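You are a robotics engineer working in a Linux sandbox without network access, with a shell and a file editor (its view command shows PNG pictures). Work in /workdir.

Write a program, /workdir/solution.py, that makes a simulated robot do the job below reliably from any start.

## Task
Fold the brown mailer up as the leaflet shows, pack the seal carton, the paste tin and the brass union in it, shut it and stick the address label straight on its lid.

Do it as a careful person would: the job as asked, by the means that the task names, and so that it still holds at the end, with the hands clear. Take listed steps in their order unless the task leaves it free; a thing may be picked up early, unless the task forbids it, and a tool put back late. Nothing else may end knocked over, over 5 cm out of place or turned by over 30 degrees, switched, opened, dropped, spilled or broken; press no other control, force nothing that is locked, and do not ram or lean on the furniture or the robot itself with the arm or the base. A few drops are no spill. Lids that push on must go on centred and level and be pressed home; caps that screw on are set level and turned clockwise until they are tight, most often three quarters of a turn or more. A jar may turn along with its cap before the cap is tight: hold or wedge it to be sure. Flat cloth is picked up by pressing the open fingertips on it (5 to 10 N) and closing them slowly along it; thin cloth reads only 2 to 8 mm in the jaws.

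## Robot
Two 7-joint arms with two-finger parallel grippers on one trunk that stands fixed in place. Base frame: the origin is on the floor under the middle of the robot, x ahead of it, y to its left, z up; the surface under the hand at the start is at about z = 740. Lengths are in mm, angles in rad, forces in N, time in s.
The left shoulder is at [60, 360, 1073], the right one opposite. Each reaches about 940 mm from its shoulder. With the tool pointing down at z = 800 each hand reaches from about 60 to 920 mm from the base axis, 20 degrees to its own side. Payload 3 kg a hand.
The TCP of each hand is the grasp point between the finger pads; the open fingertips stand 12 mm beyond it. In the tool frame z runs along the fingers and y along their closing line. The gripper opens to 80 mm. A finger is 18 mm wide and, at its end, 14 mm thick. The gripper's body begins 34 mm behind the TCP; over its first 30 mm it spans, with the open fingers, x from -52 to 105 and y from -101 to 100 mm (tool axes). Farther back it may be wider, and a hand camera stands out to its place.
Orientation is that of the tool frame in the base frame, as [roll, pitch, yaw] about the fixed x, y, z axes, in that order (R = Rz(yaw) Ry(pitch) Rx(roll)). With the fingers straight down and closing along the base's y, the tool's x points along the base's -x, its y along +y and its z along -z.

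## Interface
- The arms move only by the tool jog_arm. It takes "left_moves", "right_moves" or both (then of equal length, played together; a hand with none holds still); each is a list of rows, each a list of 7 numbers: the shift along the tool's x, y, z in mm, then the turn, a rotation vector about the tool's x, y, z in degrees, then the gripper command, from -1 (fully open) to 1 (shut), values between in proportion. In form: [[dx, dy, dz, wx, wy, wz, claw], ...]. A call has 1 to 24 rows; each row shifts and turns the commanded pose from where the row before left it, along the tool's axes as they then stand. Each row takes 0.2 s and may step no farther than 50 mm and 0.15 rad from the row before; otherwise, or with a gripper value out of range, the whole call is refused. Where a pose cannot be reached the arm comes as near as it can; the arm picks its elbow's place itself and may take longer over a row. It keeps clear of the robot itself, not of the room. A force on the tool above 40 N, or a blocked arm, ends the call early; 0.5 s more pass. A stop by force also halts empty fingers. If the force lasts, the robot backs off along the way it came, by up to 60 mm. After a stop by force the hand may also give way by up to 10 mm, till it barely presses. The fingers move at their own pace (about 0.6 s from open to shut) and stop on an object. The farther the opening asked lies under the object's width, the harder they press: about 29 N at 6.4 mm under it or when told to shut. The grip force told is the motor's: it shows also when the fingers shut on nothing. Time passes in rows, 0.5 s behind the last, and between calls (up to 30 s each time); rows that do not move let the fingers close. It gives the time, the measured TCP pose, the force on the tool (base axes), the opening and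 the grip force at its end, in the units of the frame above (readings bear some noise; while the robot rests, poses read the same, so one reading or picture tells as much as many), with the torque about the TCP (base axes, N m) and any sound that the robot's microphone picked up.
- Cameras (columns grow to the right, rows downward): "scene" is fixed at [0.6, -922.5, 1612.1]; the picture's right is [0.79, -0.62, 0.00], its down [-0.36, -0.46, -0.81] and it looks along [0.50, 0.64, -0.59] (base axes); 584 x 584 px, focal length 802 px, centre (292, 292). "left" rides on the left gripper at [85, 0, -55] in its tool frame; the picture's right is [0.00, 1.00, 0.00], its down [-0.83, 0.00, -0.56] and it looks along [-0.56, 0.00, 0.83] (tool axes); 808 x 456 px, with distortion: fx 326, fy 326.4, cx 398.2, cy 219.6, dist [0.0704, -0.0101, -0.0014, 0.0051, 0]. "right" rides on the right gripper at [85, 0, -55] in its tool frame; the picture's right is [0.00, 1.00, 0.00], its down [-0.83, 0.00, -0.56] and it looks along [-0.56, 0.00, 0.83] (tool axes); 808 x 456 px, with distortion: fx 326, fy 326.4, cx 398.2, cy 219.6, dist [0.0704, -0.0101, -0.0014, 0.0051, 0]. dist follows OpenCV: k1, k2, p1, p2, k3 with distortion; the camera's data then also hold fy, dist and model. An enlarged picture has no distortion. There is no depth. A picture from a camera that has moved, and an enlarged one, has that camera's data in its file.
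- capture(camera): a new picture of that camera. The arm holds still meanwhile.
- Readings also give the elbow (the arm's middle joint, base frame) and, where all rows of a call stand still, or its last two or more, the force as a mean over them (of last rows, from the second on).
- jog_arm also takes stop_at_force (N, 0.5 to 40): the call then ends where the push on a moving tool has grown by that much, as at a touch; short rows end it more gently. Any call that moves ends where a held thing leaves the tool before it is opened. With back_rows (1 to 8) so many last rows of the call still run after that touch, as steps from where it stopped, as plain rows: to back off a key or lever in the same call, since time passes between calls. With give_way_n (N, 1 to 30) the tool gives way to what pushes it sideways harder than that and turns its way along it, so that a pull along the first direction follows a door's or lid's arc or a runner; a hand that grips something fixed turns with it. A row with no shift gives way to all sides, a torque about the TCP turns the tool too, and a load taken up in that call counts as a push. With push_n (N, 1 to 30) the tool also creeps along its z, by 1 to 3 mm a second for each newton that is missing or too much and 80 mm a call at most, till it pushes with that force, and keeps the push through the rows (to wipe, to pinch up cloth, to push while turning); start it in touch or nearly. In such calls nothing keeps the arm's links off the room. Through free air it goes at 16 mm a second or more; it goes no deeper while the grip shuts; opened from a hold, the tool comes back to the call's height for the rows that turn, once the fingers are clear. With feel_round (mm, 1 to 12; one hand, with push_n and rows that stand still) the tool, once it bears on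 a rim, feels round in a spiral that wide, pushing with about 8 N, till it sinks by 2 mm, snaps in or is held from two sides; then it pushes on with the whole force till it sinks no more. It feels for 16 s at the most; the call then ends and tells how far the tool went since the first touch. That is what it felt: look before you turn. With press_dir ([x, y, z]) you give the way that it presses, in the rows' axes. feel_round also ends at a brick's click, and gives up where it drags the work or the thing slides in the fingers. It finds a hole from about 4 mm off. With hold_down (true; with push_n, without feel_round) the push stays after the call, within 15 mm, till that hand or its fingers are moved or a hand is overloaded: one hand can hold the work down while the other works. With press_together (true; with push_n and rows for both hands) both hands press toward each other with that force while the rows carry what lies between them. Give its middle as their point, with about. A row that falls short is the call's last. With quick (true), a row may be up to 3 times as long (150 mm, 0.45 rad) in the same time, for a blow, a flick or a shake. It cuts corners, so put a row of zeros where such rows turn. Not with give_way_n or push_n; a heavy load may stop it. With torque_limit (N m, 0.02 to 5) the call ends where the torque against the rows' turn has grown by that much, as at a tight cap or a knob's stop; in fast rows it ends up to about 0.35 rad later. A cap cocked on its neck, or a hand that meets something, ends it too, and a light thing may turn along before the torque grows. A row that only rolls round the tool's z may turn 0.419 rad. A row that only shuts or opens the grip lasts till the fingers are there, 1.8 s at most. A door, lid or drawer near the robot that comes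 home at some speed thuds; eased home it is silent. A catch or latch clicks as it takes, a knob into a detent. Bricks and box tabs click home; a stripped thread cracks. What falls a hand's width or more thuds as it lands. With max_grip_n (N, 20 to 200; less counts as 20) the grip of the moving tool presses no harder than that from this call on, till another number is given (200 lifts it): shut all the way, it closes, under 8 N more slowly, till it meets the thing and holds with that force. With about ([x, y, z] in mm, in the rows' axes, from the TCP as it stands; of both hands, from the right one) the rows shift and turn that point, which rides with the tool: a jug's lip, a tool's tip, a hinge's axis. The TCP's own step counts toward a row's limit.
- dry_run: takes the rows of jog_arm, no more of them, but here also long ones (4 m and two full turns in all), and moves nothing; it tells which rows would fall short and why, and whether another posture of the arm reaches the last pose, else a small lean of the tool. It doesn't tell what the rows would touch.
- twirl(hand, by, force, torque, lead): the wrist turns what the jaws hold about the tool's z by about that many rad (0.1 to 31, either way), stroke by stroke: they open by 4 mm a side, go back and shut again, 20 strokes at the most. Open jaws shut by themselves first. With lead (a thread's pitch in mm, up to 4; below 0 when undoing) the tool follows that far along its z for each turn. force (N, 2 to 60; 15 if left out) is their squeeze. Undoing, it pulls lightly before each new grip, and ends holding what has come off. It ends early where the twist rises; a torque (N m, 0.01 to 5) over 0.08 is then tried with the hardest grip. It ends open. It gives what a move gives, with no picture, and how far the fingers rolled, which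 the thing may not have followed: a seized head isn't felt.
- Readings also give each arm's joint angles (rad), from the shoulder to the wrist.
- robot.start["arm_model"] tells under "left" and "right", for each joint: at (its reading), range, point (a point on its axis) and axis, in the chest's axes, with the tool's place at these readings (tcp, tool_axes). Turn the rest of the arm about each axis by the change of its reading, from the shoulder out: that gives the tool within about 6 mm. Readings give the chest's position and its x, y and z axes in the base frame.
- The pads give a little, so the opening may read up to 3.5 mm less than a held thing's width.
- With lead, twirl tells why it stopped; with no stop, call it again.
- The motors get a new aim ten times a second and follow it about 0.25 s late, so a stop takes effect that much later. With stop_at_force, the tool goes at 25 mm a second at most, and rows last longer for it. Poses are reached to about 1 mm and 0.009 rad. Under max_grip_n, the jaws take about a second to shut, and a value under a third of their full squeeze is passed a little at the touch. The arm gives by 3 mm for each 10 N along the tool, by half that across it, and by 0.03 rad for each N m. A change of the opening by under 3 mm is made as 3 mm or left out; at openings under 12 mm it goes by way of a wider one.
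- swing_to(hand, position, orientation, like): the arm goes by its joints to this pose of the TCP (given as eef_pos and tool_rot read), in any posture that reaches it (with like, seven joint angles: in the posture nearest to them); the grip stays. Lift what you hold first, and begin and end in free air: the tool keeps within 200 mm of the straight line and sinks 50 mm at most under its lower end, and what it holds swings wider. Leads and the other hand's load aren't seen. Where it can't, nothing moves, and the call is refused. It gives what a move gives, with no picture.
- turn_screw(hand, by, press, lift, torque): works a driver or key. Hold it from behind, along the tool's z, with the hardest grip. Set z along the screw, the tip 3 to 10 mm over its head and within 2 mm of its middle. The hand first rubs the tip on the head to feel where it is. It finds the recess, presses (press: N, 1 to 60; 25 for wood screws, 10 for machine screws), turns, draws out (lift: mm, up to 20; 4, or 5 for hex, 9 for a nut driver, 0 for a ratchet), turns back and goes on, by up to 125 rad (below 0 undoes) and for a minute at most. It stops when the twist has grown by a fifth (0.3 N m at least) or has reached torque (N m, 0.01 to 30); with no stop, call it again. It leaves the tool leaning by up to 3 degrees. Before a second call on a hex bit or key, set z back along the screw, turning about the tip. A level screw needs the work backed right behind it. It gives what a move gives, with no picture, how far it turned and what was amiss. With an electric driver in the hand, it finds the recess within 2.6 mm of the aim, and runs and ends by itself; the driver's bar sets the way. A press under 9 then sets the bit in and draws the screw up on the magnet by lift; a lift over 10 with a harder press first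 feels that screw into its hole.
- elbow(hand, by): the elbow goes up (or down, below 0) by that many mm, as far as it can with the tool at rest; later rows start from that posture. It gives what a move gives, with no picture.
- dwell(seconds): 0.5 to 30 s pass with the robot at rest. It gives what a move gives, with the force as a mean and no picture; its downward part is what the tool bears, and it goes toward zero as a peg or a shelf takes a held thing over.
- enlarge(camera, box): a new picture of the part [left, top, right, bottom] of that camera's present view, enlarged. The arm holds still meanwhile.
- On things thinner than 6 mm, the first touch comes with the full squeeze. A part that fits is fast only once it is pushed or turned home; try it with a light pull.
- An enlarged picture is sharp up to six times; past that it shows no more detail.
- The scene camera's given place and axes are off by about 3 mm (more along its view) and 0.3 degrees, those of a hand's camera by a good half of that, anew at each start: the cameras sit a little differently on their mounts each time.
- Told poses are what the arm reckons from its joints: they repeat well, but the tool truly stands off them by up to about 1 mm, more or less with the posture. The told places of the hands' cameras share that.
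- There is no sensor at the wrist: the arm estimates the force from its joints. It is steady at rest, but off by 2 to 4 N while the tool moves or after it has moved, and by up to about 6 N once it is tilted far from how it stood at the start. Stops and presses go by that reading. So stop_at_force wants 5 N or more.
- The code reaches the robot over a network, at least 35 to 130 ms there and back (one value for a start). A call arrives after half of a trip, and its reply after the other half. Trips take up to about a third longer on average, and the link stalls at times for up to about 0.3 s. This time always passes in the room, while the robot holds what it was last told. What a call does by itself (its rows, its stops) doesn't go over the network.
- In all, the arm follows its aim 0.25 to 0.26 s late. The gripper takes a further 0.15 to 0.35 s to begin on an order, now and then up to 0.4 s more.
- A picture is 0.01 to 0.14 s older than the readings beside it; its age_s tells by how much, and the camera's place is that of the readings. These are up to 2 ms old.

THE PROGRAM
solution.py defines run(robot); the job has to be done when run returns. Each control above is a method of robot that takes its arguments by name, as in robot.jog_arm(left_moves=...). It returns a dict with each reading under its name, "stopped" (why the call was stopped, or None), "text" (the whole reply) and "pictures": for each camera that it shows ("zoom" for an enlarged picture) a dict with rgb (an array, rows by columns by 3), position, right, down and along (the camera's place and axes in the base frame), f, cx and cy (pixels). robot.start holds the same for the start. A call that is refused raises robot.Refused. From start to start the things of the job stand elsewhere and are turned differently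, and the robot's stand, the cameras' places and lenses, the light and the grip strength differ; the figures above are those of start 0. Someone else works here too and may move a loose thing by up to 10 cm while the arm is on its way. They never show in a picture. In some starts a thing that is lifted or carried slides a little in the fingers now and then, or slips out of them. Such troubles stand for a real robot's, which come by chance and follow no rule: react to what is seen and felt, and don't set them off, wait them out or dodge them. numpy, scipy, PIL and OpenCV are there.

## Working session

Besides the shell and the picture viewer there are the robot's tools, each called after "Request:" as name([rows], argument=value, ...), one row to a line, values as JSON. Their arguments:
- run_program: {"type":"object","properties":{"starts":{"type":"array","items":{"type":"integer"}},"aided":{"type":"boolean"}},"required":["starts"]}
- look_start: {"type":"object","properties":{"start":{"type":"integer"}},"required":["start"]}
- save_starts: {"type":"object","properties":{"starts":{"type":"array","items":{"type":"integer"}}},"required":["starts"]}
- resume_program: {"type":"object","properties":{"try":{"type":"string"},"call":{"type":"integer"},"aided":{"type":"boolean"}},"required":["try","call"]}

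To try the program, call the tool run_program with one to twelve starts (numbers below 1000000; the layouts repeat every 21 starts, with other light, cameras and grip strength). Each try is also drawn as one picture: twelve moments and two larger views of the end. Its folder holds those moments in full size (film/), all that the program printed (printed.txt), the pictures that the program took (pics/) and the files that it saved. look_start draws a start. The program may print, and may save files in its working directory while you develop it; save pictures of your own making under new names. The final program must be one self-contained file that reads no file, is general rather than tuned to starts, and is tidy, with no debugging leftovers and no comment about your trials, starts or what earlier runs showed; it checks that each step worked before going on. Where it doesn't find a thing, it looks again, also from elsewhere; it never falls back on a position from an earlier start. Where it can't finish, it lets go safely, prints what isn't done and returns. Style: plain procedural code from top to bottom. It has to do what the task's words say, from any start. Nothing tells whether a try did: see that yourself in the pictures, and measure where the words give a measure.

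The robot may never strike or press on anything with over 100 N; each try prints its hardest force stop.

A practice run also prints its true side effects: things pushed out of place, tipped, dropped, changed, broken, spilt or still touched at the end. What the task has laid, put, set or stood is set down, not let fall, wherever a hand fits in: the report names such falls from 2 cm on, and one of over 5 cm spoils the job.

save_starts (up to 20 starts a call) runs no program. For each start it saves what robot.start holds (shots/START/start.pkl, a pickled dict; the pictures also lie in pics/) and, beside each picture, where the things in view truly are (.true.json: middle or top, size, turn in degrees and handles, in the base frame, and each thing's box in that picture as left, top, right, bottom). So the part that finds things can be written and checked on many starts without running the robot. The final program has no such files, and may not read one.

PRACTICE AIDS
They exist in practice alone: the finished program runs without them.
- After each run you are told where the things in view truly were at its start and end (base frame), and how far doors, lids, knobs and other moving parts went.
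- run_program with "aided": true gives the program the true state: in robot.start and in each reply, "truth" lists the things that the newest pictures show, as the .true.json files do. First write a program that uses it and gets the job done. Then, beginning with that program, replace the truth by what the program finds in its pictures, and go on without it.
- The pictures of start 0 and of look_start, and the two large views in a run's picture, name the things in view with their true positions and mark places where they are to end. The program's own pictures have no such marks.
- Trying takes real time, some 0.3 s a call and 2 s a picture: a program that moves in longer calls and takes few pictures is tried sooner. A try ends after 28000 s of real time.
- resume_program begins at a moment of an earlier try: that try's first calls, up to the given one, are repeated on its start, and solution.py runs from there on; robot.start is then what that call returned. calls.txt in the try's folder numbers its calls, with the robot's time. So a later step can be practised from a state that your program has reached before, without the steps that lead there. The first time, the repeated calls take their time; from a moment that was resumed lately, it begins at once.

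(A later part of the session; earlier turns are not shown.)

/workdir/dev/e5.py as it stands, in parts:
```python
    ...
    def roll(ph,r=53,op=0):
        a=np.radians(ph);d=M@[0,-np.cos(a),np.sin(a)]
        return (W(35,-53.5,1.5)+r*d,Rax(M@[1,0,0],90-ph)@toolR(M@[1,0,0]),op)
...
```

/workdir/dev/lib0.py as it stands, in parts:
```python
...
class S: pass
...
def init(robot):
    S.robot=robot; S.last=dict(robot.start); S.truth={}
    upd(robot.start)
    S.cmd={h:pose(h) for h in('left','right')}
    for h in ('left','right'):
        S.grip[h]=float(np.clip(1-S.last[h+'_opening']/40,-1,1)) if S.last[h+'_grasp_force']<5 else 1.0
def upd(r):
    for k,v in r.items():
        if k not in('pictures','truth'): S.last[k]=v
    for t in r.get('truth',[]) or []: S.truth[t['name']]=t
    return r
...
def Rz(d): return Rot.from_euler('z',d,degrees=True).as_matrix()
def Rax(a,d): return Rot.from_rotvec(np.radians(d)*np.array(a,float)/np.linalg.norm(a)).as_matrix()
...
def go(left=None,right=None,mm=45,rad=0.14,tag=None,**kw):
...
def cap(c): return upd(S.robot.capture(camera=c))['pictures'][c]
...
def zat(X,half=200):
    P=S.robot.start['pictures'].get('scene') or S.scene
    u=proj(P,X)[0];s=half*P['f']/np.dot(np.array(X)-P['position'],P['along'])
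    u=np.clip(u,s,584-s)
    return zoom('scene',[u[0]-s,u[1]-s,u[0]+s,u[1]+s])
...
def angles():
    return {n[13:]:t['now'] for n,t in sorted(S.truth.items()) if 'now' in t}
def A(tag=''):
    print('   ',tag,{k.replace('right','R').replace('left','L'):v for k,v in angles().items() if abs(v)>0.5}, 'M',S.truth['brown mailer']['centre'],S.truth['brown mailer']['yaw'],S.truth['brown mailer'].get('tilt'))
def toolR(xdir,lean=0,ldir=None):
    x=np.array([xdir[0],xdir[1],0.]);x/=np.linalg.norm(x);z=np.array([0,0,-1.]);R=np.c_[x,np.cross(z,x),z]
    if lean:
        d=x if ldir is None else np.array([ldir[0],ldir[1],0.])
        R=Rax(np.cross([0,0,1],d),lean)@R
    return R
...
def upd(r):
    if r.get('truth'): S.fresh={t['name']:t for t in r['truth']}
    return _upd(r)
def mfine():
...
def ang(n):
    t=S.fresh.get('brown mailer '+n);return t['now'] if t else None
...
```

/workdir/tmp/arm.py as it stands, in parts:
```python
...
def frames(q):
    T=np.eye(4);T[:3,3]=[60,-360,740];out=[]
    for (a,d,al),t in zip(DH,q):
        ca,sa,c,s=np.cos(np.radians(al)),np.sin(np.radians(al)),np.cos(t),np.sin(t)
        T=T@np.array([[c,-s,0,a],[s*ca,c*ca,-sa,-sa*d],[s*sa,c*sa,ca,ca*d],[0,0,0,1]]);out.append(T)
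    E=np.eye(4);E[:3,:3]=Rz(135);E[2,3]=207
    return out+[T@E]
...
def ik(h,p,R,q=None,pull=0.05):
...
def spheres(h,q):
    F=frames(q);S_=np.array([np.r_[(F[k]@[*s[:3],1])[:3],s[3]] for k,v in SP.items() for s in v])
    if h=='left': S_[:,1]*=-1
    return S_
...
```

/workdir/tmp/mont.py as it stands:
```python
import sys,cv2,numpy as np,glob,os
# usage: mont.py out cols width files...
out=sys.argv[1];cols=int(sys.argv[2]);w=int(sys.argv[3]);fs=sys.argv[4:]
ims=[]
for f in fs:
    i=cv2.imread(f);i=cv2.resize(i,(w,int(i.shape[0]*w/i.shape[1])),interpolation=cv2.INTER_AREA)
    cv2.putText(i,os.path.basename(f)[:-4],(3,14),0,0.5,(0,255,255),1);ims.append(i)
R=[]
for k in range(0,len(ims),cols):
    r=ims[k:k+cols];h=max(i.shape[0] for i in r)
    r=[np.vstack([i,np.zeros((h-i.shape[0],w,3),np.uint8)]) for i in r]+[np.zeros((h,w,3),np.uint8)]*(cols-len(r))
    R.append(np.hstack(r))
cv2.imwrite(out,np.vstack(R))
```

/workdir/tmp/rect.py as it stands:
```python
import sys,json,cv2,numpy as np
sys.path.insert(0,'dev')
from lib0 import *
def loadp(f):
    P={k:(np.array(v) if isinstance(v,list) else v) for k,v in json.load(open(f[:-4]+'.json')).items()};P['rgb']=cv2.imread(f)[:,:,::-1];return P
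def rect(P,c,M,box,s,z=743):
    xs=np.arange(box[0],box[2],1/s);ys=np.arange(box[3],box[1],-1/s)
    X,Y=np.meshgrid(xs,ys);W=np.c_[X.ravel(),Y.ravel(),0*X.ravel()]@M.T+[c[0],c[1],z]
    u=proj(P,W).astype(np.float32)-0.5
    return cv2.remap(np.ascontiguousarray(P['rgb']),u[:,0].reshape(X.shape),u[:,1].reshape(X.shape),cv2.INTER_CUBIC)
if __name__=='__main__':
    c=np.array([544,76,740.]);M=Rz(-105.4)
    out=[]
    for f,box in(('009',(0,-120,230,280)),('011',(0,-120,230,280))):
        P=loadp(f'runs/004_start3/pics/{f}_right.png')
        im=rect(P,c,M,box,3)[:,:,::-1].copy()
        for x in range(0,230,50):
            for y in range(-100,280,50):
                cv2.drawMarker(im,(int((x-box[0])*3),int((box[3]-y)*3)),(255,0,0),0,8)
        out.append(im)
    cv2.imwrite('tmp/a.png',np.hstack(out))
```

Request:
run_program(starts=[5], aided=true)

```text
start 5: the program ran to its end; ended at 34 s after 31 calls; force stops 1, the hardest at 40 N; side effects: none; picture: runs/022_start5/film.png
truly, at the start (base frame, mm): brown mailer middle [568.0, 37.0, 741.0], turned -88.0 degrees; seal carton middle [861.0, 227.0, 748.0], turned 61.0 degrees; brown mailer inside top [572.0, 37.0, 743.0], turned -88.0 degrees; paste tin middle [662.0, 410.0, 748.0], turned -124.0 degrees; brass union middle [528.0, 280.0, 748.0], turned 19.0 degrees; address label middle [795.0, -230.0, 815.0], turned -116.0 degrees; brown mailer right inner wall middle [574.0, -150.0, 741.0], turned to 0.0 degrees (shut 90.0, open 0.0); brown mailer right wall top middle [573.0, -118.0, 741.0], turned to 0.0 degrees (shut 90.0, open 0.0); brown mailer right back ear middle [653.0, -74.0, 741.0], turned to 0.0 degrees (shut 90.0, open 0.0); brown mailer right outer wall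 middle [572.0, -86.0, 741.0], turned to -0.0 degrees (shut 90.0, open 0.0); brown mailer left inner wall middle [561.0, 223.0, 741.0], turned to 0.0 degrees (shut 90.0, open 0.0); brown mailer left wall top middle [563.0, 192.0, 741.0], turned to 0.0 degrees (shut 90.0, open 0.0); brown mailer right lid wing middle [735.0, -61.0, 741.0], turned to 0.0 degrees (shut 90.0, open 0.0); brown mailer left front ear middle [483.0, 147.0, 741.0], turned to -0.0 degrees (shut 90.0, open 0.0); label feeder middle [836.0, -250.0, 777.0], turned -116.0 degrees; brown mailer left outer wall middle [564.0, 159.0, 741.0], turned to -0.0 degrees (shut 90.0, open 0.0)
truly, at the end (base frame, mm): brown mailer middle [576.0, 37.0, 742.0], turned -88.0 degrees; seal carton middle [861.0, 227.0, 748.0], turned 61.0 degrees; brown mailer inside top [580.0, 38.0, 743.0], turned -88.0 degrees; paste tin middle [662.0, 410.0, 748.0], turned -124.0 degrees; brass union middle [528.0, 280.0, 748.0], turned 19.0 degrees; address label middle [795.0, -230.0, 815.0], turned -116.0 degrees; brown mailer front wall middle [494.0, 34.0, 742.0], turned to 0.1 degrees (shut 90.0, open 0.0); brown mailer right front ear middle [499.0, -79.0, 742.0], turned to 0.0 degrees (shut 90.0, open 0.0); brown mailer right outer wall middle [581.0, -85.0, 742.0], turned to 0.1 degrees (shut 90.0, open 0.0); brown mailer right wall top middle [582.0, -117.0, 742.0], turned to -0.0 degrees (shut 90.0, open 0.0); brown mailer left front ear middle [490.0, 148.0, 742.0], turned to 0.0 degrees (shut 90.0, open 0.0); brown mailer back wall middle [658.0, 41.0, 742.0], turned to -0.0 degrees (shut 90.0, open 0.0); brown mailer right inner wall middle [583.0, -149.0, 742.0], turned to -0.0 degrees (shut 90.0, open 0.0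); brown mailer left outer wall middle [571.0, 160.0, 742.0], turned to 0.1 degrees (shut 90.0, open 0.0); brown mailer right back ear middle [661.0, -73.0, 742.0], turned to 0.0 degrees (shut 90.0, open 0.0); brown mailer left wall top middle [569.0, 192.0, 742.0], turned to -0.0 degrees (shut 90.0, open 0.0)
truly, parts that move: brown mailer right inner wall turns from 90 (shut) to 0 (open) degrees: 0 at the start, 0 to 0 on the way, -0 at the end; brown mailer right wall top turns from 90 (shut) to 0 (open) degrees: 0 at the start, 0 to 0 on the way, -0 at the end; brown mailer right back ear turns from 90 (shut) to 0 (open) degrees: 0 at the start, 0 to 0 on the way, 0 at the end; brown mailer right outer wall turns from 90 (shut) to 0 (open) degrees: -0 at the start, -0 to 0.2 on the way, 0.1 at the end; brown mailer left inner wall turns from 90 (shut) to 0 (open) degrees: 0 at the start, 0 to 0 on the way, 0 at the end; brown mailer left wall top turns from 90 (shut) to 0 (open) degrees: 0 at the start, 0 to 0 on the way, -0 at the end; brown mailer right lid wing turns from 90 (shut) to 0 (open) degrees: 0 at the start, 0 to 0 on the way, 0 at the end; brown mailer left front ear turns from 90 (shut) to 0 (open) degrees: -0 at the start, -0 to -0 on the way, 0 at the end
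down 0.0 [ 4.2 -5.9 17. ] 79.6 0.1 [568.0, 37.0, 741.0]
closed -0.0 [ 4.8 -2.8 17.9] 73.6 7.2 [569.0, 37.0, 741.0]
8 1.1 [ 4.6 -2.9 13.7] 71.1 0.1 [570.0, 37.0, 741.0]
16 1.1 [ 4.9 -2.6 10.5] 71.1 0.1 [570.0, 37.0, 741.0]
24 1.1 [ 5.9 -2.8 13.1] 70.6 0.1 [570.0, 38.0, 741.0]
30 1.1 [ 4.5 -3.4 11.8] 70.6 0.1 [570.0, 38.0, 741.0]
rest 1.1 [ 2.6 -1.2  0.4] 80.0 0.1 [570.0, 37.0, 742.0]
down 1.1 [ 5.  -6.7 15.5] 79.4 0.1 [570.0, 37.0, 741.0]
closed 0.9 [ 4.3 -4.8 15.7] 72.9 10.1 [571.0, 38.0, 741.0]
None t=24.9 stop: stopped in row 3 (right hand): the force on the tool passed its limit at 40 N (the re right p=[499.4   1.2 759. ] e=[1.2 1.4 5. ] F=[-0.9 -2.   0.9] o=70.4 []
8 0.1 [ 2.  -1.   0.9] 70.4 0.1 [574.0, 38.0, 742.0]
16 0.1 [ 4.6 -1.7 13.9] 69.5 0.1 [574.0, 38.0, 741.0]
24 0.1 [ 3.9 -0.6 13.9] 69.0 0.1 [574.0, 38.0, 741.0]
30 0.1 [ 3.9 -0.9 13. ] 69.0 0.1 [574.0, 38.0, 741.0]
66 0.1 [ 2.2 -1.4 11.6] 64.9 0.0 [574.0, 38.0, 741.0]
62 0.1 [ 3.6 -0.9 11.9] 60.7 0.1 [573.0, 38.0, 741.0]
58 0.1 [ 5.4 -3.8 15.4] 56.4 0.1 [573.0, 38.0, 741.0]
rest 0.1 [ 4.3 -1.6 -1.5] 80.0 0.0 [576.0, 37.0, 742.0]
     {} M [576.0, 37.0, 742.0] -88.0 0
```

```bash
cd /workdir
cat > tmp/t2.py <<'EOF'
import sys;sys.path.insert(0,'tmp')
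from rect import *
ims=[]
for s in (0,3,5,9,12,15,18,20):
    im=None
    for cam in('scene','left','right'):
        P=loadp(f'shots/{s}/pics/000_{cam}.png')
        a=rect(P,np.zeros(3),Rz(-90),(-800,250,700,1150),0.2,740)[:,:,::-1].copy()
        for x in(400,500): cv2.line(a,(0,int((1150-x)*.2)),(12,int((1150-x)*.2)),(0,0,255))
        im=a if im is None else np.hstack([im,a])
    cv2.putText(im,str(s),(3,14),0,.5,(0,255,255));ims.append(im)
cv2.imwrite('tmp/a.png',np.vstack(ims[:6]))
EOF
python3 tmp/t2.py
```

```text
(no output)
```

View /workdir/tmp/a.png

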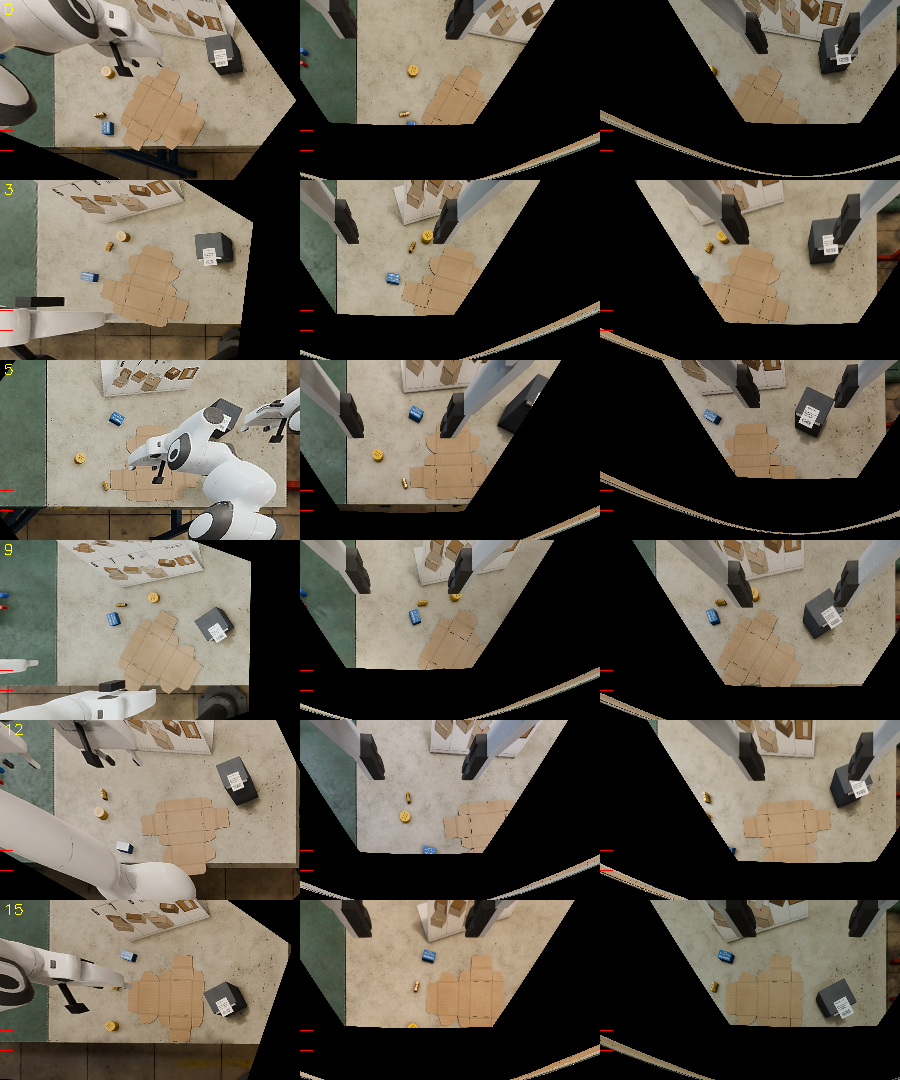

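```bash
cd /workdir; cat > tmp/t1.py <<'EOF'
import sys;sys.path.insert(0,'tmp')
from arm import *
for cy in (0,100):
  c=np.array([480,cy,740.]);M=Rz(-90);W=lambda x,y,z:c+M@[x,y,z]
  for h,sx in(('right',1),('left',-1)):
    q=None
    for ph in(90,60,40,20,10,0,40,90,125):
        a=np.radians(ph);d=M@[0,-np.cos(a),np.sin(a)]
        p,R=W(35*sx,-53.5,1.5)+53*d,Rax(M@[1,0,0],90-ph)@toolR(M@[sx,0,0])
        q,e=ik(h,p,R,q);s=spheres(h,q)
        if ph in(20,0,125): print(cy,h,ph,np.round(q*57),round(e,1),'minx',(s[:,0]-s[:,3]).min().round(),'elbow',frames(q)[3][:3,3])
EOF
python3 tmp/t1.py
cat > dev/e7.py <<'EOF'
def F(h,M): return M.T@S.last[h+'_wrist_force']
def run(robot):
    init(robot)
    c,M=mfine()
    W=lambda x,y,z: c+M@[x,y,z]
    RH=toolR(M@[0,-1,0])
    go(right=(W(0,0,150),RH,80),left=((550,400,1000),toolR([0,1,0])))
    go(right=(W(0,0,26),RH));go(right=(W(0,0,10),RH),mm=1.6,tag='press')
    c=np.array([478,30,740.]);M=Rz(-90);RH=toolR(M@[0,-1,0])
    go(right=(W(0,0,10),RH),mm=10,tag='drag');go(right=(W(0,0,150),RH));cap('scene');cap('right')
    c,M=mfine();print(c,np.degrees(np.arctan2(M[1,0],M[0,0])))
    def roll(ph,r=53,op=0):
        a=np.radians(ph);d=M@[0,-np.cos(a),np.sin(a)]
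        return (W(35,-53.5,1.5)+r*d,Rax(M@[1,0,0],90-ph)@toolR(M@[1,0,0]),op)
    def fork(out,op=30,ps=20):
        p,R,_=roll(ps);return (W(35,-53.5-50,1.5)-R[:,2]*out,R,op)
    go(right=[roll(90,180,30),roll(55,150,30),fork(60)],tag='pre');go(right=fork(0),mm=10,tag='in')
    cap('scene');cap('right');zat(W(0,-50,30),150)
    go(right=[roll(20,53,14)]*2,mm=6);go(right=[roll(20,53,0)]*3,tag='shut');print(ang('front wall'))
    p=20
    for top in (60,95,110,118,124):
        go(right=[roll(p,53,0)]*3)
        go(right=[roll(q) for q in np.linspace(p,top,8)[1:]]+[roll(top)]*2)
        print('top',top,ang('front wall'),F('right',M),np.round(M.T@S.last['right_ft_torque']*100),S.last['right_opening'],S.last['right_grasp_force'],end=' ')
        go(right=[roll(q) for q in np.linspace(top,top-28,5)[1:]])
        go(right=[roll(top-28,53,30)]*4);p=ang('front wall');print('rest',p,S.truth['brown mailer']['centre'])
    go(right=roll(p,120,30))
    zat(W(0,0,30),200);A()
EOF
cat dev/lib0.py dev/e7.py > solution.py
```

```text
0 right 20 [ 121.   77.  -33. -131.   89.  212.  -21.] 0.4 minx -174.0 elbow [ -71.5  -61.1 1075.9]
0 right 0 [ 132.   98.  -39. -108.  131.  212.  -48.] 44.4 minx -191.0 elbow [-104.9 -101.5  960.6]
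0 right 125 [  16.   38.   18. -110.    8.  116.  -17.] 0.0 minx 129.0 elbow [ 300.2 -263.1 1272. ]
0 left 20 [ 121.   77.  -33. -131.   89.  212.  -21.] 0.4 minx -174.0 elbow [ -71.5  -61.1 1075.9]
0 left 0 [ 132.   98.  -39. -108.  131.  212.  -48.] 44.4 minx -191.0 elbow [-104.9 -101.5  960.6]
0 left 125 [  16.   38.   18. -110.    8.  116.  -17.] 0.0 minx 129.0 elbow [ 300.2 -263.1 1272. ]
100 right 20 [  59.   39.    9. -127. -108.  108.  119.] 0.0 minx 69.0 elbow [ 181.5 -124.9 1264.5]
100 right 0 [  76.   52.   -1. -120. -103.   92.  128.] 0.0 minx 19.0 elbow [ 132.6  -68.1 1200.3]
100 right 125 [ 23.  47.  20. -95.   8. 112.  -9.] 0.0 minx 146.0 elbow [ 310.2 -222.5 1231.5]
100 left 20 [ 128.   83.  -32. -153.   59.  212.   23.] 0.6 minx -205.0 elbow [-107.7  -81.6 1041.1]
100 left 0 [ 135.   98.  -28. -126.  116.  212.  -20.] 35.2 minx -219.0 elbow [-129.6 -123.3  951.9]
100 left 125 [  11.   32.   14. -120.    8.  119.  -26.] 0.0 minx 112.0 elbow [ 287.1 -296.6 1298.9]
```

Request:
run_program(starts=[5], aided=true)

```text
start 5: the program ran to its end; ended at 66 s after 36 calls; force stops 0; side effects: none; picture: runs/023_start5/film.png
truly, at the start (base frame, mm): brown mailer middle [568.0, 37.0, 741.0], turned -88.0 degrees; seal carton middle [861.0, 227.0, 748.0], turned 61.0 degrees; brown mailer inside top [572.0, 37.0, 743.0], turned -88.0 degrees; paste tin middle [662.0, 410.0, 748.0], turned -124.0 degrees; brass union middle [528.0, 280.0, 748.0], turned 19.0 degrees; address label middle [795.0, -230.0, 815.0], turned -116.0 degrees; brown mailer right inner wall middle [574.0, -150.0, 741.0], turned to 0.0 degrees (shut 90.0, open 0.0); brown mailer right wall top middle [573.0, -118.0, 741.0], turned to 0.0 degrees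 (shut 90.0, open 0.0); brown mailer right back ear middle [653.0, -74.0, 741.0], turned to 0.0 degrees (shut 90.0, open 0.0); brown mailer right outer wall middle [572.0, -86.0, 741.0], turned to -0.0 degrees (shut 90.0, open 0.0); brown mailer left inner wall middle [561.0, 223.0, 741.0], turned to 0.0 degrees (shut 90.0, open 0.0); brown mailer left wall top middle [563.0, 192.0, 741.0], turned to 0.0 degrees (shut 90.0, open 0.0); brown mailer right lid wing middle [735.0, -61.0, 741.0], turned to 0.0 degrees (shut 90.0, open 0.0); brown mailer left front ear middle [483.0, 147.0, 741.0], turned to -0.0 degrees (shut 90.0, open 0.0); label feeder middle [836.0, -250.0, 777.0], turned -116.0 degrees; brown mailer left outer wall middle [564.0, 159.0, 741.0], turned to -0.0 degrees (shut 90.0, open 0.0)
truly, at the end (base frame, mm): brown mailer middle [516.0, 31.0, 742.0], turned -89.0 degrees; seal carton middle [861.0, 227.0, 748.0], turned 61.0 degrees; brown mailer inside top [520.0, 31.0, 743.0], turned -89.0 degrees; paste tin middle [662.0, 410.0, 748.0], turned -124.0 degrees; brass union middle [528.0, 280.0, 748.0], turned 19.0 degrees; address label middle [795.0, -230.0, 815.0], turned -116.0 degrees; brown mailer front wall middle [450.0, 30.0, 768.0], turned to 65.6 degrees (shut 90.0, open 0.0); brown mailer right front ear middle [453.0, -83.0, 767.0], turned to 0.0 degrees (shut 90.0, open 0.0); brown mailer left front ear middle [449.0, 143.0, 767.0], turned to 0.0 degrees (shut 90.0, open 0.0); brown mailer right outer wall middle [518.0, -91.0, 742.0], turned to 0.0 degrees (shut 90.0, open 0.0); brown mailer right wall top middle [519.0, -124.0, 742.0], turned to -0.0 degrees (shut 90.0, open 0.0); brown mailer left outer wall middle [514.0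, 154.0, 742.0], turned to 0.0 degrees (shut 90.0, open 0.0); brown mailer right inner wall middle [519.0, -155.0, 742.0], turned to -0.0 degrees (shut 90.0, open 0.0); brown mailer back wall middle [598.0, 33.0, 742.0], turned to -0.0 degrees (shut 90.0, open 0.0); brown mailer right back ear middle [599.0, -81.0, 742.0], turned to 1.0 degrees (shut 90.0, open 0.0); brown mailer left wall top middle [513.0, 186.0, 742.0], turned to -0.0 degrees (shut 90.0, open 0.0)
truly, parts that move: brown mailer right inner wall turns from 90 (shut) to 0 (open) degrees: 0 at the start, 0 to 0 on the way, -0 at the end; brown mailer right wall top turns from 90 (shut) to 0 (open) degrees: 0 at the start, -0.1 to 0 on the way, -0 at the end; brown mailer right back ear turns from 90 (shut) to 0 (open) degrees: 0 at the start, 0 to 1.1 on the way, 1 at the end; brown mailer right outer wall turns from 90 (shut) to 0 (open) degrees: -0 at the start, -0 to 0.6 on the way, 0 at the end; brown mailer left inner wall turns from 90 (shut) to 0 (open) degrees: 0 at the start, 0 to 0 on the way, 0 at the end; brown mailer left wall top turns from 90 (shut) to 0 (open) degrees: 0 at the start, -0.1 to 0 on the way, -0 at the end; brown mailer right lid wing turns from 90 (shut) to 0 (open) degrees: 0 at the start, 0 to 0 on the way, 0 at the end; brown mailer left front ear turns from 90 (shut) to 0 (open) degrees: -0 at the start, -0 to -0 on the way, 0 at the end
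press t=6.8 stop:  right p=[568.6  37.7 755.6] e=[0.8 0.7 5.6] F=[-2.5 -4.4 11.8] o=80.0 []
drag t=9.4 stop:  right p=[481.5  31.  755.8] e=[3.5 1.  5.8] F=[ 5.7 -2.  12.8] o=80.0 []
[502.9  33.6 740. ] -89.48797751156667
pre t=16.0 stop:  right p=[343.6  -1.9 761.8] e=[ 0.3  0.9 -0.2] F=[-0.3  3.2 -0.5] o=30.4 []
in t=17.8 stop:  right p=[399.9  -2.1 740.1] e=[ 0.2  0.2 -1.4] F=[0.1 4.2 1.5] o=30.4 []
shut t=21.3 stop:  right p=[400.1  -2.  759.6] e=[ 0.2  0.3 -0. ] F=[1.8 4.3 0.8] o=3.0 []
17.3
top 60 57.7 [-2.6 -1.4  3. ] [ 36. -13. -14.] 2.8 37.0 rest 26.9 [502.0, 33.0, 742.0]
top 95 93.8 [ 0.9 -0.8  0.5] [32. -6. 17.] 2.8 36.8 rest 50.1 [507.0, 34.0, 742.0]
top 110 106.9 [ 3.8  3.4 15.6] [24. -5.  5.] 2.5 37.0 rest 58.1 [514.0, 33.0, 742.0]
top 118 115.8 [ 2.5  5.7 17.6] [ 6.  8. -8.] 2.3 37.0 rest 64.0 [517.0, 32.0, 742.0]
top 124 124.3 [ 3.2  2.5 10.6] [-28.   7.   4.] 2.5 36.8 rest 70.2 [516.0, 31.0, 742.0]
     {'front wall': 65.6, 'R back ear': 1.0} M [516.0, 31.0, 742.0] -89.0 0
```

```bash
cd /workdir
tail -3 runs/023_start5/calls.txt
python3 - <<'EOF'
s=open('dev/lib0.py').read()
s=s.replace("P=S.robot.start['pictures'].get('scene') or S.scene","if not hasattr(S,'scene'): S.scene=(S.robot.start.get('pictures') or {}).get('scene') or cap('scene')\n    P=S.scene")
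s+='''def F(h,M): return M.T@S.last[h+'_wrist_force']
def ctr(): 
    t=S.truth['brown mailer'];return (t['centre'],t['yaw'],t['tilt'])
'''
open('dev/lib0.py','w').write(s)
EOF
cat > dev/e8.py <<'EOF'
def run(robot):
    init(robot);cap('scene');cap('right')
    c,M=mfine()
    W=lambda x,y,z: c+M@[x,y,z]
    RP=toolR(M@[0,-1,0]);RH=toolR(M@[0,1,0],15)
    def push(ph,s=0,r=48):
        a=np.radians(ph);n=6.5 if ph>90 else 6.5+11*np.sin(np.radians(90-ph));d=np.array([-np.cos(a),np.sin(a)]);o=np.array([-np.sin(a),-np.cos(a)])
        y,z=np.array([-53.5,1.5])+r*d+(n-s)*o
        return (W(45,y-4,z+7.3),RP,20)
    go(right=(W(45,-150,130),toolR(M@[1,0,0])),left=(W(-100,170,150),toolR(M@[-1,0,0])))
    go(right=(push(60)[0]+[-10,0,60],RP,20),left=(W(10,150,26),RH,70),tag='a')
    go(right=push(58));go(left=(W(10,150,6),RH),mm=1.6,tag='h')
    cap('scene');cap('right')
    print('rest',ang('front wall'))
    for top,dw in ((100,0),(100,20),(140,0),(160,0),(175,0),(175,20)):
        for seg_ in (np.arange(65,min(top,100)+1,5),np.arange(105,top+1,5)):
            if len(seg_): go(right=[push(p,np.interp(p,[65,100,170],[0,4,4])) for p in seg_],mm=8);print(' at',seg_[-1],ang('front wall'),F('right',M),ctr(),end=' ')
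        if dw: upd(robot.dwell(seconds=dw));print('dwelt',ang('front wall'),F('right',M),end=' ')
        go(right=[push(p) for p in np.arange(top-10,55,-10)]+[push(58)],mm=12);print('rest',ang('front wall'))
    upd(robot.dwell(seconds=30));print('later',ang('front wall'))
    zat(W(0,0,30),200)
EOF
cat dev/lib0.py dev/e8.py > solution.py
```

```text
34 63.9 s jog_arm
35 65.5 s jog_arm
36 65.6 s enlarge
```

Request:
resume_program(try="023_start5", call=35, aided=true)

```text
start 5: the program ran to its end; ended at 190 s after 29 calls; force stops 0; side effects: spk mailer lid is still touched; picture: runs/024_start5/film.png
truly, at the start (base frame, mm): brown mailer middle [568.0, 37.0, 741.0], turned -88.0 degrees; seal carton middle [861.0, 227.0, 748.0], turned 61.0 degrees; brown mailer inside top [572.0, 37.0, 743.0], turned -88.0 degrees; paste tin middle [662.0, 410.0, 748.0], turned -124.0 degrees; brass union middle [528.0, 280.0, 748.0], turned 19.0 degrees; address label middle [795.0, -230.0, 815.0], turned -116.0 degrees; brown mailer right inner wall middle [574.0, -150.0, 741.0], turned to 0.0 degrees (shut 90.0, open 0.0); brown mailer right wall top middle [573.0, -118.0, 741.0], turned to 0.0 degrees (shut 90.0, open 0.0); brown mailer right back ear middle [653.0, -74.0, 741.0], turned to 0.0 degrees (shut 90.0, open 0.0); brown mailer right outer wall middle [572.0, -86.0, 741.0], turned to -0.0 degrees (shut 90.0, open 0.0); brown mailer left inner wall middle [561.0, 223.0, 741.0], turned to 0.0 degrees (shut 90.0, open 0.0); brown mailer left wall top middle [563.0, 192.0, 741.0], turned to 0.0 degrees (shut 90.0, open 0.0); brown mailer right lid wing middle [735.0, -61.0, 741.0], turned to 0.0 degrees (shut 90.0, open 0.0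); brown mailer left front ear middle [483.0, 147.0, 741.0], turned to -0.0 degrees (shut 90.0, open 0.0); label feeder middle [836.0, -250.0, 777.0], turned -116.0 degrees; brown mailer left outer wall middle [564.0, 159.0, 741.0], turned to -0.0 degrees (shut 90.0, open 0.0)
truly, at the end (base frame, mm): brown mailer middle [521.0, 30.0, 742.0], turned -89.0 degrees; seal carton middle [861.0, 227.0, 748.0], turned 61.0 degrees; brown mailer inside top [525.0, 31.0, 743.0], turned -89.0 degrees; paste tin middle [662.0, 410.0, 748.0], turned -124.0 degrees; brass union middle [528.0, 280.0, 748.0], turned 19.0 degrees; address label middle [795.0, -230.0, 815.0], turned -116.0 degrees; brown mailer lid middle [684.0, 33.0, 741.0], turned to 0.1 degrees (shut 90.0, open 0.0); brown mailer back wall middle [603.0, 32.0, 742.0], turned to -0.1 degrees (shut 90.0, open 0.0); brown mailer front wall middle [463.0, 29.0, 770.0], turned to 80.9 degrees (shut 90.0, open 0.0); brown mailer right front ear middle [464.0, -84.0, 769.0], turned to -1.5 degrees (shut 90.0, open 0.0); brown mailer tuck flap middle [761.0, 35.0, 741.0], turned to 0.0 degrees (shut 90.0, open 0.0); brown mailer right lid wing middle [686.0, -70.0, 742.0], turned to 0.1 degrees (shut 90.0, open 0.0); brown mailer left lid wing middle [683.0, 136.0, 742.0], turned to 0.1 degrees (shut 90.0, open 0.0); brown mailer right back ear middle [604.0, -81.0, 742.0], turned to 1.0 degrees (shut 90.0, open 0.0); brown mailer left back ear middle [600.0, 145.0, 742.0], turned to 0.2 degrees (shut 90.0, open 0.0); brown mailer right outer wall middle [523.0, -92.0, 742.0], turned to 0.0 degrees (shut 90.0, open 0.0)
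truly, parts that move: brown mailer right inner wall turns from 90 (shut) to 0 (open) degrees: 0 at the start, 0 to 0 on the way, -0 at the end; brown mailer right wall top turns from 90 (shut) to 0 (open) degrees: 0 at the start, -0.1 to 0 on the way, 0 at the end; brown mailer right back ear turns from 90 (shut) to 0 (open) degrees: 0 at the start, 0 to 1.1 on the way, 1 at the end; brown mailer right outer wall turns from 90 (shut) to 0 (open) degrees: -0 at the start, -0 to 0.6 on the way, 0 at the end; brown mailer left inner wall turns from 90 (shut) to 0 (open) degrees: 0 at the start, 0 to 0 on the way, 0 at the end; brown mailer left wall top turns from 90 (shut) to 0 (open) degrees: 0 at the start, -0.1 to 0 on the way, -0 at the end; brown mailer right lid wing turns from 90 (shut) to 0 (open) degrees: 0 at the start, 0 to 0.1 on the way, 0.1 at the end; brown mailer left front ear turns from 90 (shut) to 0 (open) degrees: -0 at the start, -0 to -0 on the way, 0 at the end
a t=72.4 stop:  left p=[667.3  24.2 766.7] e=[1.5 0.4 0.7] F=[-0.7  0.1  2. ] o=69.9 right p=[414.7 -15.6 844.9] e=[0.1 0.  0.5] F=[-1.2 -0.3 -1.1] o=19.6 []
h t=76.6 stop:  left p=[669.5  23.2 757.2] e=[ 3.7 -0.6 11.2] F=[-6.8  3.7 21.8] o=69.9 []
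rest 65.5
 at 100 100.5 [ 2.6 -5.4  1.3] ([518.0, 30.0, 744.0], -89.0, 3) rest 65.6
 at 100 100.6 [ 3.  -3.8  0.4] ([518.0, 30.0, 745.0], -89.0, 3) dwelt 100.6 [ 1.9 -2.5  0.5] rest 65.6
 at 100 100.4 [ 0.2 -3.   0.4] ([518.0, 30.0, 745.0], -89.0, 3)  at 140 139.5 [ 2.8 -8.6  9.4] ([519.0, 30.0, 741.0], -89.0, 0) rest 72.9
 at 100 100.4 [ 2.9 -2.5 -1.8] ([519.0, 30.0, 743.0], -89.0, 1) None t=117.6 stop:  right p=[495.4 -14.6 782.6] e=[-7.9 -0.4 15. ] F=[-16.   -7.3  16.2] o=19.6 ['right hand out of reach, approached as far as the arm can: row 11 (row 11: the arm would meet the other arm; short by 4.0 mm and 0.0 rad)']
 at 160 143.5 [  7.  -16.1  16.2] ([521.0, 31.0, 741.0], -89.0, 0) rest 78.5
 at 100 92.2 [ 3.1 -1.  -0.8] ([521.0, 31.0, 742.0], -89.0, 1) None t=126.0 stop:  right p=[496.4 -14.4 783.4] e=[-10.2  -0.3  27.9] F=[-14.   -7.7  16.7] o=19.6 ['right hand out of reach, approached as far as the arm can: row 13 (row 13: the arm would meet the other arm; short by 4.0 mm and 0.0 rad)']
 at 175 143.3 [  7.4 -14.1  16.7] ([521.0, 31.0, 741.0], -89.0, 0) rest 80.9
 at 100 80.9 [ 3.3 -0.5 -0.8] ([521.0, 31.0, 742.0], -89.0, 0)  at 175 80.9 [ 4.7 -0.3  0.6] ([521.0, 31.0, 742.0], -89.0, 0) dwelt 80.9 [ 4.6 -0.3  0.6] rest 80.9
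later 80.9
```

```bash
cd /workdir
python3 - <<'EOF'
s=open('dev/e8.py').read()
s=s.replace("W(-100,170,150)","W(-100,220,150)").replace("W(10,150,","W(0,205,")
s=s.replace("((100,0),(100,20),(140,0),(160,0),(175,0),(175,20))","((124,15),(135,0),(135,0),(135,3),(135,15),(150,0),(150,10),(150,25))").replace("np.arange(105,top+1,5)","np.r_[np.arange(105,top,5),top]")
s=s.replace("go(right=[push(p,np.interp(p,[65,100,170],[0,4,4])) for p in seg_],mm=8);print(' at',seg_[-1],ang('front wall'),F('right',M),ctr(),end=' ')","go(right=[push(p,np.interp(p,[65,100,170],[0,3,3])) for p in seg_],mm=8)\n        print(' at',top,ang('front wall'),F('right',M),end=' ')")
s=s.replace("    upd(robot.dwell(seconds=30));print('later',ang('front wall'))\n","")
open('dev/e8.py','w').write(s)
EOF
cat dev/lib0.py dev/e8.py > solution.py
```

```text
(no output)
```

Request:
resume_program(try="023_start5", call=35, aided=true)

```text
start 5: the program ran to its end; ended at 200 s after 39 calls; force stops 0; side effects: spk mailer lid is still touched; picture: runs/025_start5/film.png
truly, at the start (base frame, mm): brown mailer middle [568.0, 37.0, 741.0], turned -88.0 degrees; seal carton middle [861.0, 227.0, 748.0], turned 61.0 degrees; brown mailer inside top [572.0, 37.0, 743.0], turned -88.0 degrees; paste tin middle [662.0, 410.0, 748.0], turned -124.0 degrees; brass union middle [528.0, 280.0, 748.0], turned 19.0 degrees; address label middle [795.0, -230.0, 815.0], turned -116.0 degrees; brown mailer right inner wall middle [574.0, -150.0, 741.0], turned to 0.0 degrees (shut 90.0, open 0.0); brown mailer right wall top middle [573.0, -118.0, 741.0], turned to 0.0 degrees (shut 90.0, open 0.0); brown mailer right back ear middle [653.0, -74.0, 741.0], turned to 0.0 degrees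 (shut 90.0, open 0.0); brown mailer right outer wall middle [572.0, -86.0, 741.0], turned to -0.0 degrees (shut 90.0, open 0.0); brown mailer left inner wall middle [561.0, 223.0, 741.0], turned to 0.0 degrees (shut 90.0, open 0.0); brown mailer left wall top middle [563.0, 192.0, 741.0], turned to 0.0 degrees (shut 90.0, open 0.0); brown mailer right lid wing middle [735.0, -61.0, 741.0], turned to 0.0 degrees (shut 90.0, open 0.0); brown mailer left front ear middle [483.0, 147.0, 741.0], turned to -0.0 degrees (shut 90.0, open 0.0); label feeder middle [836.0, -250.0, 777.0], turned -116.0 degrees; brown mailer left outer wall middle [564.0, 159.0, 741.0], turned to -0.0 degrees (shut 90.0, open 0.0)
truly, at the end (base frame, mm): brown mailer middle [521.0, 30.0, 742.0], turned -89.0 degrees; seal carton middle [861.0, 227.0, 748.0], turned 61.0 degrees; brown mailer inside top [525.0, 31.0, 743.0], turned -89.0 degrees; paste tin middle [662.0, 410.0, 748.0], turned -124.0 degrees; brass union middle [528.0, 280.0, 748.0], turned 19.0 degrees; address label middle [795.0, -230.0, 815.0], turned -116.0 degrees; brown mailer tuck flap middle [762.0, 35.0, 742.0], turned to 0.1 degrees (shut 90.0, open 0.0); brown mailer lid middle [685.0, 34.0, 741.0], turned to -0.0 degrees (shut 90.0, open 0.0); brown mailer front wall middle [467.0, 29.0, 770.0], turned to 88.6 degrees (shut 90.0, open 0.0); brown mailer right front ear middle [464.0, -83.0, 769.0], turned to -13.1 degrees (shut 90.0, open 0.0); brown mailer left lid wing middle [683.0, 137.0, 742.0], turned to 0.1 degrees (shut 90.0, open 0.0); brown mailer right lid wing middle [687.0, -69.0, 742.0], turned to 0.1 degrees (shut 90.0, open 0.0); brown mailer back wall middle [604.0, 32.0, 741.0], turned to -0.0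 degrees (shut 90.0, open 0.0); brown mailer right outer wall middle [524.0, -92.0, 742.0], turned to -0.0 degrees (shut 90.0, open 0.0); brown mailer right wall top middle [524.0, -124.0, 742.0], turned to 0.0 degrees (shut 90.0, open 0.0); brown mailer left front ear middle [460.0, 142.0, 769.0], turned to -13.1 degrees (shut 90.0, open 0.0)
truly, parts that move: brown mailer right inner wall turns from 90 (shut) to 0 (open) degrees: 0 at the start, 0 to 0 on the way, -0 at the end; brown mailer right wall top turns from 90 (shut) to 0 (open) degrees: 0 at the start, 0 to 0 on the way, 0 at the end; brown mailer right back ear turns from 90 (shut) to 0 (open) degrees: 0 at the start, 0 to 1 on the way, 1 at the end; brown mailer right outer wall turns from 90 (shut) to 0 (open) degrees: -0 at the start, -0 to -0 on the way, -0 at the end; brown mailer left inner wall turns from 90 (shut) to 0 (open) degrees: 0 at the start, 0 to 0 on the way, 0 at the end; brown mailer left wall top turns from 90 (shut) to 0 (open) degrees: 0 at the start, 0 to 0 on the way, -0 at the end; brown mailer right lid wing turns from 90 (shut) to 0 (open) degrees: 0 at the start, 0 to 0.1 on the way, 0.1 at the end; brown mailer left front ear turns from 90 (shut) to 0 (open) degrees: -0 at the start, -13.1 to -0 on the way, -13.1 at the end
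a t=71.0 stop:  left p=[721.   35.  766.8] e=[0.3 0.1 0.8] F=[-0.5  0.   0.2] o=69.9 right p=[414.5 -16.2 845.1] e=[-0.1 -0.6  0.7] F=[ 0.1 -2.3  1.1] o=19.6 []
h t=75.2 stop:  left p=[723.7  34.2 757.1] e=[ 3.  -0.7 11.1] F=[-6.1  2.6 21.2] o=69.9 []
rest 65.5
 at 124 126.1 [ 0.9 -5.   2.3] dwelt 126.2 [ 0.9 -4.2  1.6] rest 74.7
 at 135 136.4 [ 0.8 -5.3  3.5] rest 76.7
 at 135 136.5 [ 2.4 -3.8  3.9] rest 77.7
 at 135 136.7 [ 1.8 -5.5  2. ] dwelt 136.6 [ 2.2 -4.6  1.9] rest 80.4
 at 135 136.0 [ 2.2 -5.3  3.6] dwelt 136.4 [ 2.  -4.9  3.3] rest 81.0
 at 150 142.7 [  6.2 -17.6  19.5] rest 82.5
 at 150 142.3 [  5.9 -17.9  16.8] dwelt 147.9 [ 2.5 -8.6  7.5] rest 88.1
 at 150 145.4 [  1.2 -14.2   9.6] dwelt 148.2 [-0.2 -9.7  5.8] rest 88.6
```

```bash
cd /workdir
ls runs/025_start5/pics; tail -3 runs/025_start5/calls.txt; python3 tmp/mont.py tmp/a.png 1 700 runs/025_start5/pics/*zoom.png
```

```text
047_scene.json
047_scene.png
048_right.json
048_right.png
054_scene.json
054_scene.png
055_right.json
055_right.png
094_scene.json
094_scene.png
095_zoom.json
095_zoom.png
72 200.1 s jog_arm
73 200.2 s capture
74 200.3 s enlarge
```

View /workdir/tmp/a.png

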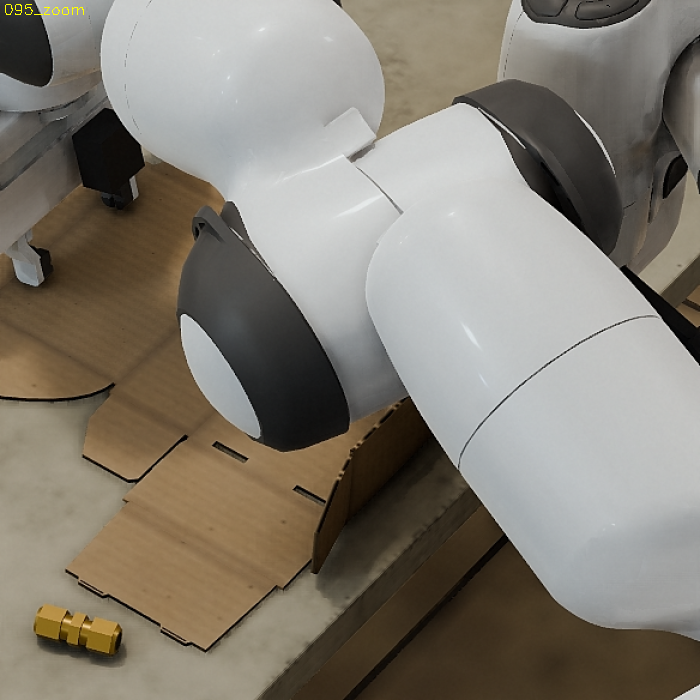

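```bash
cd /workdir; cat > dev/e9.py <<'EOF'
def run(robot):
    init(robot);cap('scene');cap('right')
    c,M=mfine()
    W=lambda x,y,z: c+M@[x,y,z]
    RP=toolR(M@[0,-1,0]);RH=toolR(M@[0,1,0],15)
    go(right=(W(45,-110,110),RP,20));go(left=(W(0,205,7),RH),mm=1.6)
    RE=toolR(M@[1,0,0])
    def ear(th,r=40,z=30,n=1.5+9):
        a=np.radians(th);d=np.array([np.cos(a),np.sin(a)]);o=np.array([np.sin(a),-np.cos(a)])
        x,y=np.array([90,-53.5])+r*d+(n+3)*o
        return (W(x,y,z+12.3+8),toolR(M@[*o,0]),6)
    go(right=(ear(-25)[0]+[0,0,60],RP,6));go(right=ear(-25));cap('scene');cap('right');print(angles())
    for top,dw in ((10,0),(30,5),(60,10),(90,10),(130,10)):
        go(right=[ear(p) for p in np.arange(-10,top+1,10)],mm=12)
        print(' at',top,ang('right front ear'),ang('front wall'),F('right',M),end=' ')
        if dw: upd(robot.dwell(seconds=dw));print('dwelt',ang('right front ear'),end=' ')
        go(right=[ear(p) for p in np.arange(top-10,-21,-10)],mm=12);print('rest',ang('right front ear'),ang('front wall'))
    go(right=(ear(-25)[0]+[0,0,70],RP,20));go(right=(W(-30,-35,110),RP,20))
    def out(ph,r=48):
        a=np.radians(ph);d=np.array([-np.cos(a),np.sin(a)]);o=np.array([-np.sin(a),-np.cos(a)])
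        y,z=np.array([-53.5,1.5])+r*d-6.5*o
        return (W(-30,y+4,z+7.3),RP,20)
    go(right=out(105));cap('scene');cap('right')
    for low,dw in ((78,0),(70,5),(55,0),(55,10),(30,10)):
        go(right=[out(p) for p in np.r_[np.arange(90,low,-8),low]],mm=8)
        print(' at',low,ang('front wall'),F('right',M),end=' ')
        if dw: upd(robot.dwell(seconds=dw));print('dwelt',ang('front wall'),end=' ')
        go(right=[out(p) for p in np.r_[np.arange(low+8,100,8),100]],mm=12);print('rest',ang('front wall'))
EOF
cat dev/lib0.py dev/e9.py > solution.py
```

```text
(no output)
```

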